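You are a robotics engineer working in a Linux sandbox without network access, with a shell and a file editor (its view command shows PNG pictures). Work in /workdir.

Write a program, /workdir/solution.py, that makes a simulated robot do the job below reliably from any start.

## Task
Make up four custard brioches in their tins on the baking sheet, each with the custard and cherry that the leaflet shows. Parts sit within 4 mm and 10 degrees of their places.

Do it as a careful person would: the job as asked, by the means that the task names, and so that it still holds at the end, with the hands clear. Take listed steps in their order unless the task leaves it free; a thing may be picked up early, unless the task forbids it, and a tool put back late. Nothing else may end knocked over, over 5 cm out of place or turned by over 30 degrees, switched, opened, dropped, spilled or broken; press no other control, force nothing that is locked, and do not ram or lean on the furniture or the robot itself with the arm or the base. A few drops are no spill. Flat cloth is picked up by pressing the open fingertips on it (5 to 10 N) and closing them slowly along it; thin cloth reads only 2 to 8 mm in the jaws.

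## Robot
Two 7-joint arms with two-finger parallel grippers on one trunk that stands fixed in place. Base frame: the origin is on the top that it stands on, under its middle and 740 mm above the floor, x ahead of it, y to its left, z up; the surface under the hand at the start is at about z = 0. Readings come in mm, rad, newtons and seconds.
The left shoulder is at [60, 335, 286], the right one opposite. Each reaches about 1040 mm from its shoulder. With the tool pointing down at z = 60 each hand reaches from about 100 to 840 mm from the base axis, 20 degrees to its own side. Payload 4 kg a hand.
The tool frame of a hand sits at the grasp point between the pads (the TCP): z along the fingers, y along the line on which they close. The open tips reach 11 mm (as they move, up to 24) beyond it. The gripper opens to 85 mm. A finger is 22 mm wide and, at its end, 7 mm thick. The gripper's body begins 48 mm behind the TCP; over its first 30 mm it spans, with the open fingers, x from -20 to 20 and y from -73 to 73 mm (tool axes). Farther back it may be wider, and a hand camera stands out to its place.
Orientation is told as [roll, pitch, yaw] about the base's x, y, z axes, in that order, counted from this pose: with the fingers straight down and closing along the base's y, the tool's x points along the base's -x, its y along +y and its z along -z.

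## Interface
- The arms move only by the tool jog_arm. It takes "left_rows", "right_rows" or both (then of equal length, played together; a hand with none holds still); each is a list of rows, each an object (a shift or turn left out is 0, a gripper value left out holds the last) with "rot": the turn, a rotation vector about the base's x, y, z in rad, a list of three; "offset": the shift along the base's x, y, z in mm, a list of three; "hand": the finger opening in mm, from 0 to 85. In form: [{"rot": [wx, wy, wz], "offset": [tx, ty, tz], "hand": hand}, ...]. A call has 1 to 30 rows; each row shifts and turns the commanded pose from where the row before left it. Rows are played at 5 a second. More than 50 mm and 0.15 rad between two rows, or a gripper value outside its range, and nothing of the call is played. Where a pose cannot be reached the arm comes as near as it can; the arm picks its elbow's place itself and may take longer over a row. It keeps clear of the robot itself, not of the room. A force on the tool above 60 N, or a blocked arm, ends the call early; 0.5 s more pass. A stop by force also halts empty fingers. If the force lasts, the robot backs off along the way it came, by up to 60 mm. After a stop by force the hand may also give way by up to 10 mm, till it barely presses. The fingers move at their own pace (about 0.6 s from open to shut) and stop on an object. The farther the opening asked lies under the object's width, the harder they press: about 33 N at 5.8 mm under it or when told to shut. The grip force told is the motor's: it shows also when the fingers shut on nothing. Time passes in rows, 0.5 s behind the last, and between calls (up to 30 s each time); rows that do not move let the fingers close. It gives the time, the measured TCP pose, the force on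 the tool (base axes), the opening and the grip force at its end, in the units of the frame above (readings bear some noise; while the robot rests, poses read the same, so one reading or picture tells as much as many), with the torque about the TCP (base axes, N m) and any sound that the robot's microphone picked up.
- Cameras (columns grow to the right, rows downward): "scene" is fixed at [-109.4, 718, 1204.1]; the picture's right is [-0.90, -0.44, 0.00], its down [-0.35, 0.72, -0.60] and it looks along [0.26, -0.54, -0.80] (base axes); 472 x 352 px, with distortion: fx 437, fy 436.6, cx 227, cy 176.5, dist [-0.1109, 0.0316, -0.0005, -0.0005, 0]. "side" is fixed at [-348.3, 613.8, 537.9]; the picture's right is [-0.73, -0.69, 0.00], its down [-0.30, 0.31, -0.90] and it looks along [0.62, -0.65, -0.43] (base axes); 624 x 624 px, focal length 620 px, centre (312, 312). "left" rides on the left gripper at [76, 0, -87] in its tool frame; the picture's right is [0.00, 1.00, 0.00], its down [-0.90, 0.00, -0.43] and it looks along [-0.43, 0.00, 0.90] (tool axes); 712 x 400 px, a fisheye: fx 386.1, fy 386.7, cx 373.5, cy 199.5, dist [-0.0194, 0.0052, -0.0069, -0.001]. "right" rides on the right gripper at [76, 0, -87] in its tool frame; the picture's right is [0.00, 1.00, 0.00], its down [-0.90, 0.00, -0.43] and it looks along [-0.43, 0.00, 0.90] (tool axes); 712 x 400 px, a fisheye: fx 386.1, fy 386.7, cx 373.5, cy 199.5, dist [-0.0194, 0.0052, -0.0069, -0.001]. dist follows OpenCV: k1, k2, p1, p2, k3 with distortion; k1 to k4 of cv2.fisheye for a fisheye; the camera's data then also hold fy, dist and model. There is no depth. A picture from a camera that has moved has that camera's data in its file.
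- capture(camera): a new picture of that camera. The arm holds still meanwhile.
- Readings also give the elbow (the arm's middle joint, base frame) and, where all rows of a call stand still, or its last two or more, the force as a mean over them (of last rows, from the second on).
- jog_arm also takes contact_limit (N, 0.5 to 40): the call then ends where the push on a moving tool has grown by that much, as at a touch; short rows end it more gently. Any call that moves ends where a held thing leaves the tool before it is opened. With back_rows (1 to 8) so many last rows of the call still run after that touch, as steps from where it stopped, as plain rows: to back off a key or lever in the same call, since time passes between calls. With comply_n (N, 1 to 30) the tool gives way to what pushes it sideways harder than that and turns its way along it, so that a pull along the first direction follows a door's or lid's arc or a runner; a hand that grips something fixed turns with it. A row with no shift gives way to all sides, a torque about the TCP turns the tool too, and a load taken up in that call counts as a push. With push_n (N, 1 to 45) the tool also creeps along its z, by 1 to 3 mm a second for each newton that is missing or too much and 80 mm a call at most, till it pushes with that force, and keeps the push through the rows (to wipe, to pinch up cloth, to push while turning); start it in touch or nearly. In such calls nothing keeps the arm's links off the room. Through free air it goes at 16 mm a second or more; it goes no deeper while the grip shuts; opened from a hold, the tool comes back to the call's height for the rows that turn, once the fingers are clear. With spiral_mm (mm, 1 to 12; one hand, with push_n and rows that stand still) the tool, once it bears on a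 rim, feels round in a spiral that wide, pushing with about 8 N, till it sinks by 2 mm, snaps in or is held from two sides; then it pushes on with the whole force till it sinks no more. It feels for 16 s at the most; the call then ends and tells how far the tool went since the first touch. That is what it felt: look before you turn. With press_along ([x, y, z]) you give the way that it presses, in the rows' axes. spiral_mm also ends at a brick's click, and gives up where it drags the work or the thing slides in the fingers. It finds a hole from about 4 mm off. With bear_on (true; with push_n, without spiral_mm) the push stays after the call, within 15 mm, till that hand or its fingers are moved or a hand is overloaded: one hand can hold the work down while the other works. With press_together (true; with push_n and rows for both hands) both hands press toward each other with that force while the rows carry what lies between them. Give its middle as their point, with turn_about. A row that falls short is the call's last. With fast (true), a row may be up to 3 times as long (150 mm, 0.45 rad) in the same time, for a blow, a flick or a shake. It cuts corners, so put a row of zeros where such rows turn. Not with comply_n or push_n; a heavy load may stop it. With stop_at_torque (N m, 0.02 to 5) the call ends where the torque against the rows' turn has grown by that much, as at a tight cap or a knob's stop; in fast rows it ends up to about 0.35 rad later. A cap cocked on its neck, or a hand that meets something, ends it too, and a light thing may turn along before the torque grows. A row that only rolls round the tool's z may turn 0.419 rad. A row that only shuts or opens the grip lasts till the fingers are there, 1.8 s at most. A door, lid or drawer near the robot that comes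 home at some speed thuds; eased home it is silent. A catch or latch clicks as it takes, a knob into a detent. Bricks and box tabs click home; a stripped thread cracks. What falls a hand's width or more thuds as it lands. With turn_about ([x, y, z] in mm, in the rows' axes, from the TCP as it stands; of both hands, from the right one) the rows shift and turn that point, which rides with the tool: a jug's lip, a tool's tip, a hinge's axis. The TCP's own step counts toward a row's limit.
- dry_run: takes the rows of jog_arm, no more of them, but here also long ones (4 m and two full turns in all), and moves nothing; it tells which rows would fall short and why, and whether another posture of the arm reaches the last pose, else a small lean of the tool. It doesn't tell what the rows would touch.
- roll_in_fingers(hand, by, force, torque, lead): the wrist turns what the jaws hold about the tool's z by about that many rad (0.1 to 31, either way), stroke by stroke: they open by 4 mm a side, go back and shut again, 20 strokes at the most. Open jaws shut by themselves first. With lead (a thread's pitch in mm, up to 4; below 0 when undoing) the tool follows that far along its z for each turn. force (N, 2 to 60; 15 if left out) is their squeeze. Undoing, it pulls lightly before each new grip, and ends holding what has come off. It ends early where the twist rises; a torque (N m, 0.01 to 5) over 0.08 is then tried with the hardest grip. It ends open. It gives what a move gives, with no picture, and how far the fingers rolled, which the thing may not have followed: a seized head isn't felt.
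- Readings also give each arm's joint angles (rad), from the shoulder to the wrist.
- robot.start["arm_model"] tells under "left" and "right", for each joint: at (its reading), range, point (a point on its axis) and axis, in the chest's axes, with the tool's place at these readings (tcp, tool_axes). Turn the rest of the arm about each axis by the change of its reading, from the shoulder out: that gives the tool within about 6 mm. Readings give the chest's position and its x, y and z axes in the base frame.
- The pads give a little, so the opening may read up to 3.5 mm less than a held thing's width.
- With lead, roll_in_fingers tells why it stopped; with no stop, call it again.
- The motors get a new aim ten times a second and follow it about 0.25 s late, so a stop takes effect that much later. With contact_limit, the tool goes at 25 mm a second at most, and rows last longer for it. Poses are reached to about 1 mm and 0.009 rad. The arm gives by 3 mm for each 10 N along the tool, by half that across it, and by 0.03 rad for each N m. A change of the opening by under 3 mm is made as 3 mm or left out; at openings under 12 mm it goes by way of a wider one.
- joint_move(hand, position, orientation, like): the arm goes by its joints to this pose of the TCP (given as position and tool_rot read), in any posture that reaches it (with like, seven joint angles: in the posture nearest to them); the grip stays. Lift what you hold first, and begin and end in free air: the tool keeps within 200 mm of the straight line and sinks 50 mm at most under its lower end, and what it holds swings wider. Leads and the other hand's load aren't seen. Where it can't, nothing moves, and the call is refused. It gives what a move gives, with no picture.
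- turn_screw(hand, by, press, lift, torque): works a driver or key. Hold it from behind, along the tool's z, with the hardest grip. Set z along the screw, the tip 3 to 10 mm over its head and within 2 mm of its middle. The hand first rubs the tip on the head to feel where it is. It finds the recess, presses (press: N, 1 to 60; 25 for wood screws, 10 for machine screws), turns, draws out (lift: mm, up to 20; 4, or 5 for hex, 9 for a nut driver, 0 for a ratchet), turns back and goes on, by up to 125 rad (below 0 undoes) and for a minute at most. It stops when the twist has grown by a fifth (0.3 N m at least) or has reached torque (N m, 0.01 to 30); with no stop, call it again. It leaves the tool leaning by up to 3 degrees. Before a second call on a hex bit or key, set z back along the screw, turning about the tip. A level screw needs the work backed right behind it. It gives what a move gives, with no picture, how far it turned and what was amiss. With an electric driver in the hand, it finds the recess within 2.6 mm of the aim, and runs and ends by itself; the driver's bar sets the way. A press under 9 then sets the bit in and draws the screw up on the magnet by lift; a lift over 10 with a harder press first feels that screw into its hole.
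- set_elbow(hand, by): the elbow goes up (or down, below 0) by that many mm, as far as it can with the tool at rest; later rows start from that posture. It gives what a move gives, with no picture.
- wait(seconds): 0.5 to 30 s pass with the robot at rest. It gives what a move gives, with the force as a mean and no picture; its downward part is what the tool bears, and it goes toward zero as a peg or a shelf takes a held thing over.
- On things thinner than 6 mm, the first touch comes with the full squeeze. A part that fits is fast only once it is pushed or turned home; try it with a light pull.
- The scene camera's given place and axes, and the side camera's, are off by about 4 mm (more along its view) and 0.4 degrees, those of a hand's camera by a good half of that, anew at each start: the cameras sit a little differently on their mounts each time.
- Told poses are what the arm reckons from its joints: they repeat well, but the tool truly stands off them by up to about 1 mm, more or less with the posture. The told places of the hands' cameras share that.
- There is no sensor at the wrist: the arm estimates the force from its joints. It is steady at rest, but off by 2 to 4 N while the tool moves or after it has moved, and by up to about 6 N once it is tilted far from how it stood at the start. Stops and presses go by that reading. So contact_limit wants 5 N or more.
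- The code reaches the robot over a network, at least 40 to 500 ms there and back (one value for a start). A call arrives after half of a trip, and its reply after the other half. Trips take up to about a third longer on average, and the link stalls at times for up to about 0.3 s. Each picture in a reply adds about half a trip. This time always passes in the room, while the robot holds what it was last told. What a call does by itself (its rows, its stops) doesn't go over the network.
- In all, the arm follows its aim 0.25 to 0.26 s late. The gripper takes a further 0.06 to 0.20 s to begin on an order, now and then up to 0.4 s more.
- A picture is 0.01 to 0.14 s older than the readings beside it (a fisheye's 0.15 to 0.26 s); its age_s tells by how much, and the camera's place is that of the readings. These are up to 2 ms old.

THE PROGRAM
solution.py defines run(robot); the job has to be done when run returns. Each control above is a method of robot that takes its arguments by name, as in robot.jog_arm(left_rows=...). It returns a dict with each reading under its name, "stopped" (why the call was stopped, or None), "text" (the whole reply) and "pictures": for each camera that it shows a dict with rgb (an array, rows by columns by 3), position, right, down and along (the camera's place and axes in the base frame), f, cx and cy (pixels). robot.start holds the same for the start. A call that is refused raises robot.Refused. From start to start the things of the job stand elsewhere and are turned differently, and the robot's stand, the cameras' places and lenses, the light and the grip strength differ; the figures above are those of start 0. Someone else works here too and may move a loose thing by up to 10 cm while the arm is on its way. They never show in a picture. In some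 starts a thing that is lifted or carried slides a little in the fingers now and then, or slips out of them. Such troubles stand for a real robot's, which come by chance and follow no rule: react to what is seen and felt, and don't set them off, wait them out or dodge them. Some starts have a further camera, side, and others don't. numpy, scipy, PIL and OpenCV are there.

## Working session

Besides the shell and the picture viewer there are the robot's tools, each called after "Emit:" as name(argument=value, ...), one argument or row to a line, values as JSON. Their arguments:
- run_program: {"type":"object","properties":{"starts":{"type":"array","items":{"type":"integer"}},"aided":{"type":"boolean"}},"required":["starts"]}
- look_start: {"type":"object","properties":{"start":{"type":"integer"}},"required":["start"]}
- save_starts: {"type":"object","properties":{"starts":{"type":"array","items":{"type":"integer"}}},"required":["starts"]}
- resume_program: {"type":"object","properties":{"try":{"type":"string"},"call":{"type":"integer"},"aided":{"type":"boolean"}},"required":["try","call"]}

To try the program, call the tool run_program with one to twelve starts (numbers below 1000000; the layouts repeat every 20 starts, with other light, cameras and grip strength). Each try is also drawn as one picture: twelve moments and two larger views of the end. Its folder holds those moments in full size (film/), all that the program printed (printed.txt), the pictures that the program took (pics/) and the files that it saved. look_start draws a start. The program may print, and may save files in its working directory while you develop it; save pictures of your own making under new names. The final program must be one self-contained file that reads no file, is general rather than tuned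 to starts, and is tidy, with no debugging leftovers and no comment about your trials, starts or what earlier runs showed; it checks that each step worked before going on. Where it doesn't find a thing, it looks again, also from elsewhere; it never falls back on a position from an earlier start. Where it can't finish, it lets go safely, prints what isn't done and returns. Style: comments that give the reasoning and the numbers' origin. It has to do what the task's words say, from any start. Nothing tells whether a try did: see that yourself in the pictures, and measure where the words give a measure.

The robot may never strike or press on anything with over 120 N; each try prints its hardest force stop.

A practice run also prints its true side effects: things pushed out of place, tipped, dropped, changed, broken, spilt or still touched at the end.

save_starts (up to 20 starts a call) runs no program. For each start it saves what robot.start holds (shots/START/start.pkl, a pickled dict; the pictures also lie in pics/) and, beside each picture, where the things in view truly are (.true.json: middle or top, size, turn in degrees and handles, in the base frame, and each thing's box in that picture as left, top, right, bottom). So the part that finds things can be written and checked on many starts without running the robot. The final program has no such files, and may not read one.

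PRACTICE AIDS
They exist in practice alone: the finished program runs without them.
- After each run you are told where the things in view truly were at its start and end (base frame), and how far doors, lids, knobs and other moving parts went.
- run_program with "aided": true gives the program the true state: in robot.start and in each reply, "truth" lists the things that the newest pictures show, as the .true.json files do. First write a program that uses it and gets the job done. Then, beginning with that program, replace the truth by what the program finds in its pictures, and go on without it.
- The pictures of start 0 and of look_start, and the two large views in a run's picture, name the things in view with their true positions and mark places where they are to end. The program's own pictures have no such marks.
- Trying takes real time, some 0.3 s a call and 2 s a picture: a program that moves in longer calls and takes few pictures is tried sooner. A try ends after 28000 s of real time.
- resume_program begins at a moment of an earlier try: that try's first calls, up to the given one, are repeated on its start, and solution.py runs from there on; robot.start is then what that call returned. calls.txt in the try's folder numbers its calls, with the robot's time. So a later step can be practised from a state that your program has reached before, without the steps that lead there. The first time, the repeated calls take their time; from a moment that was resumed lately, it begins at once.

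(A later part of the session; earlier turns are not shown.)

```bash
cd /workdir && sed -n 1,200p runs/026_start716/log.txt | cut -c1-220
```

```text
#0 t0 survey
  refit_sheet -> 0.66 [320.4, 8.3] -1.0
 survey -> True
      silver tin@[210.4, 412.2, 24.5] t0 az-8 s0.76
      silver tin@[166.4, 52.2, 24.5] t0 az32 s0.64
      black tin@[170.8, 241.8, 24.5] t0 az-1 s0.72
      black tin@[294.1, 346.6, 24.5] t0 az-84 s0.71
      dough ball@[510.1, 327.7, 21.1] t64 az0 s0.89
      dough ball@[401.7, -300.9, 32.0] t0 az-151 s0.82
      dough ball@[321.9, 181.2, 32.0] t0 az89 s0.79
      dough ball@[270.4, -429.2, 32.0] t0 az-63 s0.75
      vanilla custard@[338.1, -402.7, 23.0] t0 az160 s0.80
      vanilla custard@[433.1, -168.6, 23.0] t0 az168 s0.82
      chocolate custard@[329.8, -313.6, 23.0] t0 az-45 s0.66
      chocolate custard@[384.2, -501.0, 11.0] t0 az-175 s0.79
      red cherry@[272.0, -170.3, 20.3] t0 az6 s0.85
      red cherry@[210.9, -233.9, 20.3] t0 az145 s0.84
      green cherry@[212.1, -169.2, 20.3] t0 az-134 s0.84
      green cherry@[270.8, -235.1, 20.3] t0 az61 s0.87
#19 t19 advance 0
 #19 t19 take silver tin@[166.4, 52.2, 24.5] t0 az32 s0.64 silver tin@[271.3, 59.2, 29.0] t0 az0 s0.00 True
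   refresh -> silver tin@[168.2, 52.3, 24.5] t0 az-158 s0.70 [true err [1.2, 0.3, -0.5] tilt 0] lacking {'silver': -1}
  #25 t42 close_on silver tin@[168.2, 52.3, 24.5] t0 az-158 s0.70 right [168.21, 52.31, 44.63, 0.52, 0.0] o82 c1.2
    firmness -> w57.2 f19.35
   close_on -> w57.2 f19.1
 #32 t51 leave 0 False
   measure_load -> load [0.2, 0.0, 19.9] [0.0, -0.0, -1.0] seen [0.2, -0.5, 19.9] s0.71 w57.2 f19.0 TRUE [1.0, 0.1, 19.8] tilt 0 vs 0
   refresh ->  lacking {'silver': -1}
  #37 t53 set_down right [229.72, 175.18, 44.93, 0.52, 0.0] o82 c1.2
   set_down -> miss [0.28, 0.42, -0.73, 0.01, -0.0]
#45 t64 advance 0
 #45 t64 take silver tin@[251.1, 51.8, 37.6] t65 az21 s0.62 silver tin@[271.3, 59.2, 29.0] t0 az0 s0.00 True
  #45 t64 examine silver tin@[251.1, 51.8, 37.6] t65 az21 s0.62
    refresh ->  lacking {}
   examine -> silver tin@[259.7, 53.9, 37.6] t65 az28 s0.28 [true err [29.7, -122.1, 12.6] tilt 0]
  !! SETBACK the silver tin isn't where it was
#55 t69 recover 0
 #55 t69 check_sheet
   refit_sheet -> 0.63 [321.1, 8.6] -1.2
   refresh -> dough ball@[321.9, 181.2, 32.0] t0 az89 s0.79 [true err [-0.1, 0.2, -0.0] tilt 0]; red cherry@[272.0, -170.3, 20.3] t0 az6 s0.85 [true err [0.0, 0.7, -0.7] tilt 0]; silver tin@[229.5, 175.1, 24.5] t0 az0 s0
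#65 t76 advance 0
 #65 t76 take silver tin@[229.5, 175.1, 24.5] t0 az0 s0.70 silver tin@[272.2, 59.7, 29.0] t0 az0 s0.00 True
   refresh -> silver tin@[231.3, 175.4, 24.5] t0 az-153 s0.72 [true err [1.3, -0.6, -0.5] tilt 0] lacking {}
  #70 t82 close_on silver tin@[231.3, 175.4, 24.5] t0 az-153 s0.72 right [231.35, 175.43, 47.62, 0.52, 0.0] o82 c0.2
    firmness -> w57.2 f19.38
   close_on -> w57.2 f19.3
 #78 t92 leave 0 True
   measure_load -> load [-0.0, 0.0, 23.0] [-0.0, 0.0, -1.0] seen [0.3, -0.5, 23.3] s0.72 w57.2 f20.1 TRUE [0.9, 0.6, 23.6] tilt 1 vs 0
   refit_sheet -> 0.58 [320.7, 8.8] -1.3
  #83 t93 set_down right [271.84, 59.88, 52.5, 0.52, -0.0] o82 c0.0
   set_down -> miss [0.06, 0.42, -0.5, -0.0, -0.0]
   check_top -> True silver tin n1 off [0.2, -0.3] s0.69 tilt 0.0 s0.69 [true err [1.1, -0.4, -0.0] tilt 0]
#90 t102 advance 1
 #90 t102 take silver tin@[210.4, 412.2, 24.5] t0 az-8 s0.76 silver tin@[369.6, -42.4, 29.0] t0 az0 s0.00 True
   refresh -> silver tin@[214.0, 412.2, 24.5] t0 az-41 s0.71 [true err [4.0, -0.8, -0.5] tilt 0] lacking {}
  #95 t107 close_on silver tin@[214.0, 412.2, 24.5] t0 az-41 s0.71 right [213.13, 409.06, 47.13, 1.31, -0.3] o82 c1.8
    firmness -> w57.2 f19.60
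   close_on -> w57.2 f19.2
 #103 t117 leave 1 True
   #106 jog_arm STOP stopped in row 16 (right hand): the held thing left the tool; the commanded pose is now the measured one []
   firmness -> w52.0 f0.05
   firmness -> w52.0 f0.05
   measure_load -> load [3.6, 0.0, 23.6] [-0.3, -0.0, -0.95] seen [2.9, -3.0, 23.2] s0.31 w52.0 f0.0 TRUE [-1.3, 47.3, 69.1] tilt 12 vs 0
  !! SETBACK the part has slipped out of the fingers
#113 t127 recover 1
 #113 t127 check_sheet
   refit_sheet -> 0.66 [321.4, 8.6] -1.1
    perched -> silver tin@[369.2, -41.8, 28.0] t3 az148 s0.45 [true err [-26.8, -68.8, -4.0] tilt 12]
   refresh -> dough ball@[321.9, 181.2, 32.0] t0 az89 s0.79 [true err [-0.1, 0.2, -0.0] tilt 0]; red cherry@[272.0, -170.3, 20.3] t0 az6 s0.85 [true err [0.0, 0.7, -0.7] tilt 0]; silver tin@[397.7, 27.3, 29.0] t0 az-71 s
   check_top -> True silver tin n3 off [-0.2, 0.5] s0.80 tilt 1.2 s0.81 [true err [1.1, 0.0, 0.6] tilt 0]
#123 t133 advance 1
 #123 t133 take silver tin@[397.7, 27.3, 29.0] t0 az-71 s0.48 silver tin@[370.4, -42.4, 29.0] t0 az0 s0.00 True
   refresh -> silver tin@[402.4, 25.3, 37.7] t64 az-173 s0.44 [true err [6.4, -1.7, 5.7] tilt 12] lacking {}
  #126 t138 examine silver tin@[402.4, 25.3, 37.7] t64 az-173 s0.44
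     perched -> silver tin@[370.7, -42.1, 28.2] t1 az-3 s0.37 [true err [-25.3, -69.1, -3.8] tilt 12]
     perched -> silver tin@[368.8, 55.4, 24.2] t63 az-3 s0.42 [true err [-27.2, 28.4, -7.8] tilt 12]
    refresh -> silver tin@[397.6, 26.1, 29.0] t0 az-42 s0.47 [true err [1.6, -0.9, -3.0] tilt 12] lacking {}
   examine -> silver tin@[404.6, 25.1, 38.0] t60 az177 s0.32 [true err [8.6, -1.9, 6.0] tilt 12]
  !! SETBACK the silver tin isn't where it was
#136 t144 recover 1
 #136 t144 check_sheet
   refit_sheet -> 0.66 [321.4, 8.7] -1.1
   refresh -> dough ball@[321.9, 181.2, 32.0] t0 az89 s0.79 [true err [-0.1, 0.2, -0.0] tilt 0]; red cherry@[272.0, -170.3, 20.3] t0 az6 s0.85 [true err [0.0, 0.7, -0.7] tilt 0]; silver tin@[397.6, 27.8, 29.0] t0 az-70 s
   check_top -> True silver tin n3 off [-0.1, -0.0] s0.78 tilt 1.5 s0.78 [true err [1.3, -0.4, 1.3] tilt 0]
#146 t152 advance 1
 #146 t152 take silver tin@[397.6, 27.8, 29.0] t0 az-70 s0.48 silver tin@[370.4, -42.3, 29.0] t0 az0 s0.00 True
   refresh -> silver tin@[403.0, 25.5, 37.7] t64 az-171 s0.46 [true err [7.0, -1.5, 5.7] tilt 12] lacking {}
  #149 t156 examine silver tin@[403.0, 25.5, 37.7] t64 az-171 s0.46
     perched -> silver tin@[370.6, -42.3, 28.1] t1 az-15 s0.37 [true err [-25.4, -69.3, -3.9] tilt 12]
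     perched -> silver tin@[370.7, 53.9, 27.1] t63 az0 s0.37 [true err [-25.3, 26.9, -4.9] tilt 12]
    refresh -> silver tin@[397.8, 25.7, 29.0] t0 az-61 s0.45 [true err [1.8, -1.3, -3.0] tilt 12] lacking {}
   examine -> silver tin@[405.0, 24.9, 38.0] t61 az177 s0.32 [true err [9.0, -2.1, 6.0] tilt 12]
  !! SETBACK the silver tin isn't where it was
#159 t162 recover 1
 #159 t162 check_sheet
   refit_sheet -> 0.68 [321.4, 8.8] -1.1
   refresh -> dough ball@[321.9, 181.2, 32.0] t0 az89 s0.79 [true err [-0.1, 0.2, -0.0] tilt 0]; red cherry@[272.0, -170.3, 20.3] t0 az6 s0.85 [true err [0.0, 0.7, -0.7] tilt 0]; silver tin@[405.7, 29.2, 37.7] t63 az-151
   check_top -> True silver tin n3 off [-0.3, 0.6] s0.76 tilt 1.5 s0.77 [true err [1.1, 0.3, 0.3] tilt 0]
#169 t170 advance 1
 #169 t170 take silver tin@[405.7, 29.2, 37.7] t63 az-151 s0.47 silver tin@[370.5, -42.2, 29.0] t0 az0 s0.00 True
  #169 t170 examine silver tin@[405.7, 29.2, 37.7] t63 az-151 s0.47
     perched -> silver tin@[370.8, -42.6, 29.2] t2 az-86 s0.38 [true err [-25.2, -69.6, -2.8] tilt 12]
     perched -> silver tin@[369.9, 55.2, 23.8] t64 az-1 s0.42 [true err [-26.1, 28.2, -8.2] tilt 12]
    refresh -> silver tin@[398.1, 26.2, 29.0] t0 az-76 s0.49 [true err [2.1, -0.8, -3.0] tilt 12] lacking {}
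   examine -> silver tin@[404.7, 30.3, 37.8] t61 az-148 s0.35 [true err [8.7, 3.3, 5.8] tilt 12]
  !! SETBACK the silver tin isn't where it was
#178 t177 recover 1
 #178 t177 check_sheet
   refit_sheet -> 0.69 [321.3, 8.8] -1.1
   refresh -> dough ball@[321.9, 181.2, 32.0] t0 az89 s0.79 [true err [-0.1, 0.2, -0.0] tilt 0]; red cherry@[272.0, -170.3, 20.3] t0 az6 s0.85 [true err [0.0, 0.7, -0.7] tilt 0]; silver tin@[398.1, 26.2, 29.0] t0 az-76 s
   check_top -> True silver tin n3 off [-0.1, 0.3] s0.78 tilt 1.4 s0.79 [true err [1.1, 0.0, 0.9] tilt 0]
#188 t186 advance 1
 #188 t186 take silver tin@[398.1, 26.2, 29.0] t0 az-76 s0.49 silver tin@[370.3, -42.2, 29.0] t0 az0 s0.00 True
   refresh -> silver tin@[402.7, 24.7, 37.7] t64 az-172 s0.43 [true err [6.7, -2.3, 5.7] tilt 12] lacking {}
  #191 t190 examine silver tin@[402.7, 24.7, 37.7] t64 az-172 s0.43
     perched -> silver tin@[370.6, -35.7, 34.0] t65 az-136 s0.39 [true err [-25.4, -62.7, 2.0] tilt 12]
     perched -> silver tin@[372.2, 57.9, 28.4] t1 az53 s0.36 [true err [-23.8, 30.9, -3.6] tilt 12]
    refresh -> silver tin@[397.9, 25.7, 29.0] t0 az-77 s0.46 [true err [1.9, -1.3, -3.0] tilt 12] lacking {}
   examine -> silver tin@[405.4, 23.6, 37.8] t61 az176 s0.33 [true err [9.4, -3.4, 5.8] tilt 12]
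  !! SETBACK the silver tin isn't where it was
#201 t197 recover 1
 #201 t197 check_sheet
   refit_sheet -> 0.67 [320.9, 8.5] -1.1
   refresh -> dough ball@[321.9, 181.2, 32.0] t0 az89 s0.79 [true err [-0.1, 0.2, -0.0] tilt 0]; red cherry@[272.0, -170.3, 20.3] t0 az6 s0.85 [true err [0.0, 0.7, -0.7] tilt 0]; silver tin@[404.9, 29.1, 37.8] t64 az-150
   check_top -> True silver tin n3 off [-0.1, 0.7] s0.77 tilt 1.3 s0.78 [true err [0.8, 0.2, 0.1] tilt 0]
#211 t205 advance 1
 #211 t205 take silver tin@[404.9, 29.1, 37.8] t64 az-150 s0.50 silver tin@[370.0, -42.4, 29.0] t0 az0 s0.00 True
  #211 t205 examine silver tin@[404.9, 29.1, 37.8] t64 az-150 s0.50
    refresh -> silver tin@[398.1, 25.9, 29.0] t0 az-64 s0.48 [true err [2.1, -1.1, -3.0] tilt 12] lacking {}
   examine -> silver tin@[398.1, 25.9, 29.0] t0 az-67 s0.48 [true err [2.1, -1.1, -3.0] tilt 12]
   refresh -> silver tin@[402.5, 25.2, 37.7] t64 az-171 s0.43 [true err [6.5, -1.8, 5.7] tilt 12] lacking {}
   refresh -> silver tin@[385.9, 24.6, 37.6] t65 az-4 s0.57 [true err [-10.1, -2.4, 5.6] tilt 12] lacking {}
  !! SETBACK the silver tin isn't where it was
#226 t218 recover 1
 #226 t218 check_sheet
   refit_sheet -> 0.64 [321.1, 9.2] -1.2
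   refresh -> dough ball@[321.9, 181.2, 32.0] t0 az89 s0.79 [true err [-0.1, 0.2, -0.0] tilt 0]; red cherry@[272.0, -170.3, 20.3] t0 az6 s0.85 [true err [0.0, 0.7, -0.7] tilt 0]; silver tin@[396.7, 28.9, 29.0] t0 az-58 s
   check_top -> True silver tin n3 off [-0.3, 0.5] s0.74 tilt 1.8 s0.75 [true err [0.9, 0.6, -0.2] tilt 0]
#236 t224 advance 1
 #236 t224 take silver tin@[396.7, 28.9, 29.0] t0 az-58 s0.54 silver tin@[370.1, -41.8, 29.0] t0 az0 s0.00 True
   refresh -> silver tin@[396.5, 29.8, 29.0] t0 az-74 s0.44 [true err [0.5, 2.8, -3.0] tilt 12] lacking {}
  #241 t230 close_on silver tin@[396.5, 29.8, 29.0] t0 az-74 s0.44 right [396.46, 29.84, 52.12, 0.52, 0.0] o82 c0.2
   #244 jog_arm STOP stopped in row 1 (right hand): the held thing left the tool; the commanded pose is now the measured one []
    firmness -> w54.0 f1.02
    firmness -> w53.5 f2.12
    firmness -> w54.0 f4.12
   #259 jog_arm STOP stopped in row 2 (right hand): the held thing left the tool; the commanded pose is now the measured one []
    firmness -> w52.5 f1.40
    firmness -> w54.0 f17.80
   close_on -> w54.0 f18.0
 #268 t261 leave 1 True
   measure_load -> load [0.3, 0.0, 23.2] [0.03, -0.26, -0.97] seen [1.3, 3.1, 23.8] s0.71 w54.0 f17.6 TRUE [4.2, 3.8, 20.0] tilt 15 vs 14
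   refit_sheet -> 0.66 [320.8, 8.1] -0.9
   measure_load -> load [0.5, 0.0, 23.3] [0.03, -0.26, -0.97] seen [1.5, 2.9, 23.9] s0.66 w54.0 f17.8 TRUE [4.7, 4.2, 19.1] tilt 17 vs 19
   refresh ->  lacking {}
  #278 t267 set_down right [422.63, 229.9, 53.05, 0.52, -0.17] o82 c1.0
   set_down -> miss [-0.23, -0.5, -0.45, -0.0, 0.0]
#285 t276 advance 1
 #285 t276 take silver tin@[425.5, 231.6, 24.5] t0 az0 s0.44 silver tin@[370.0, -42.7, 29.0] t0 az0 s0.00 True
   refresh -> silver tin@[418.7, 237.8, 24.5] t0 az-153 s0.77 [true err [0.7, -1.2, -0.5] tilt 0] lacking {}
  #290 t279 close_on silver tin@[418.7, 237.8, 24.5] t0 az-153 s0.77 right [417.3, 236.96, 47.5, 0.52, -0.15] o82 c0.5
    firmness -> w56.0 f18.70
   close_on -> w56.0 f18.8
 #298 t289 leave 1 True
   measure_load -> load [1.7, 0.0, 22.4] [-0.15, -0.0, -0.99] seen [1.5, -0.7, 22.3] s0.67 w56.0 f19.1 TRUE [2.0, 0.4, 22.0] tilt 0 vs 0
   refit_sheet -> 0.74 [319.8, 8.1] -0.7
  #303 t292 set_down right [367.74, -43.36, 51.9, 0.52, -0.15] o82 c0.1
   set_down -> miss [0.06, -0.24, -0.0, 0.0, -0.0]
   check_top -> True silver tin n1 off [-0.6, -1.0] s0.71 tilt 0.0 s0.71 [true err [-0.5, -0.5, 0.0] tilt 0]
#310 t300 advance 2
 #310 t300 take black tin@[170.8, 241.8, 24.5] t0 az-1 s0.72 black tin@[370.4, 57.4, 29.0] t0 az0 s0.00 True
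   refresh -> black tin@[171.9, 242.7, 24.5] t0 az-150 s0.70 [true err [0.9, 0.7, -0.5] tilt 0] lacking {}
  #315 t305 close_on black tin@[171.9, 242.7, 24.5] t0 az-150 s0.70 right [171.87, 242.72, 47.62, 0.52, 0.0] o82 c0.2
    firmness -> w57.5 f19.62
   close_on -> w57.5 f19.5
 #323 t315 leave 2 True
   measure_load -> load [-0.1, 0.0, 23.4] [0.0, -0.0, -1.0] seen [-0.1, -0.5, 23.4] s0.69 w57.5 f20.2 TRUE [0.4, -0.0, 23.0] tilt 0 vs 0
   refit_sheet -> 0.65 [320.9, 8.3] -1.1
  #328 t318 set_down right [371.8, 57.32, 52.9, 0.52, 0.0] o82 c0.0
   set_down -> miss [-0.3, -0.12, -1.0, -0.0, -0.0]
   check_top -> True black tin n1 off [-0.5, -0.6] s0.60 tilt 0.0 s0.60 [true err [0.3, -0.3, -0.0] tilt 0]
#337 t328 advance 3
 #337 t328 take black tin@[294.1, 346.6, 24.5] t0 az-84 s0.71 black tin@[269.9, -40.7, 29.0] t0 az0 s0.00 True
   refresh -> black tin@[294.5, 345.1, 24.5] t0 az-27 s0.68 [true err [0.5, -1.9, -0.5] tilt 0] lacking {}
  #342 t333 close_on black tin@[294.5, 345.1, 24.5] t0 az-27 s0.68 right [293.69, 343.71, 47.5, 1.05, -0.15] o82 c1.0
    firmness -> w56.5 f18.20
   close_on -> w56.5 f18.4
 #350 t343 leave 3 True
   measure_load -> load [1.2, 0.0, 23.0] [-0.15, -0.0, -0.99] seen [0.3, -0.9, 22.5] s0.55 w56.5 f18.7 TRUE [0.2, 0.1, 23.5] tilt 0 vs 0
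   refit_sheet -> 0.66 [321.0, 8.4] -1.1
  #355 t346 set_down right [268.93, -42.53, 52.47, 1.05, -0.15] o82 c0.2
   set_down -> miss [-0.03, -0.17, -0.37, -0.0, -0.0]
   check_top -> True black tin n1 off [1.1, 0.2] s0.63 tilt 0.0 s0.63 [true err [0.1, -0.4, -0.0] tilt 0]
#362 t354 check_sheet
  refit_sheet -> 0.88 [321.7, 8.0] -1.1
  refresh -> dough ball@[321.9, 181.2, 32.0] t0 az89 s0.79 [true err [-0.1, 0.2, -0.0] tilt 0]; red cherry@[272.0, -170.3, 20.3] t0 az6 s0.85 [true err [0.0, 0.7, -0.7] tilt 0] lacking {}
  check_top -> True silver tin n3 off [0.1, -0.1] s0.72 tilt 2.0 s0.74 [true err [1.8, -1.1, 0.8] tilt 0]
  check_top -> True silver tin n3 off [-0.4, -0.3] s0.68 tilt 1.4 s0.69 [true err [1.3, -0.3, -0.6] tilt 0]
  check_top -> True black tin n3 off [-0.4, -0.8] s0.73 tilt 0.7 s0.73 [true err [1.3, -0.8, -0.4] tilt 0]
  check_top -> True black tin n3 off [1.2, 0.4] s0.76 tilt 0.2 s0.75 [true err [0.9, -0.7, -1.2] tilt 0]
```

```bash
cd /workdir && wc -l src/*.py && cat build.sh && ls runs | tail -30
```

```text
    63 src/a_head.py
   372 src/b_view.py
   167 src/c_parts.py
   517 src/d_scene.py
   212 src/e_arm.py
   235 src/f_plan.py
   395 src/g_job.py
    66 src/x_base.py
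    34 src/x_data.py
    34 src/x_drop.py
    39 src/x_grip.py
    39 src/x_grip10.py
    26 src/x_grip2.py
    40 src/x_grip3.py
    43 src/x_grip4.py
    35 src/x_grip5.py
    43 src/x_grip6.py
    36 src/x_grip7.py
    46 src/x_grip8.py
    48 src/x_grip9.py
    30 src/x_log.py
    18 src/x_survey.py
    70 src/x_trace.py
  2608 total
#!/bin/bash
# build.sh dev|final
cd /workdir
if [ "$1" = final ]; then cat src/[a-w]_*.py > solution.py; else cat src/[a-w]_*.py src/x_log.py src/x_trace.py $2 > solution.py; fi
python3 -m py_compile solution.py && wc -l solution.py
023_start627
023_start633
023_start641
023_start646
024_start700
024_start701
024_start702
024_start703
024_start704
024_start705
024_start706
024_start707
024_start708
024_start709
025_start710
025_start711
025_start712
025_start713
025_start714
025_start715
025_start716
025_start717
025_start718
025_start719
026_start701
026_start708
026_start713
026_start716
026_start718
026_start719
```

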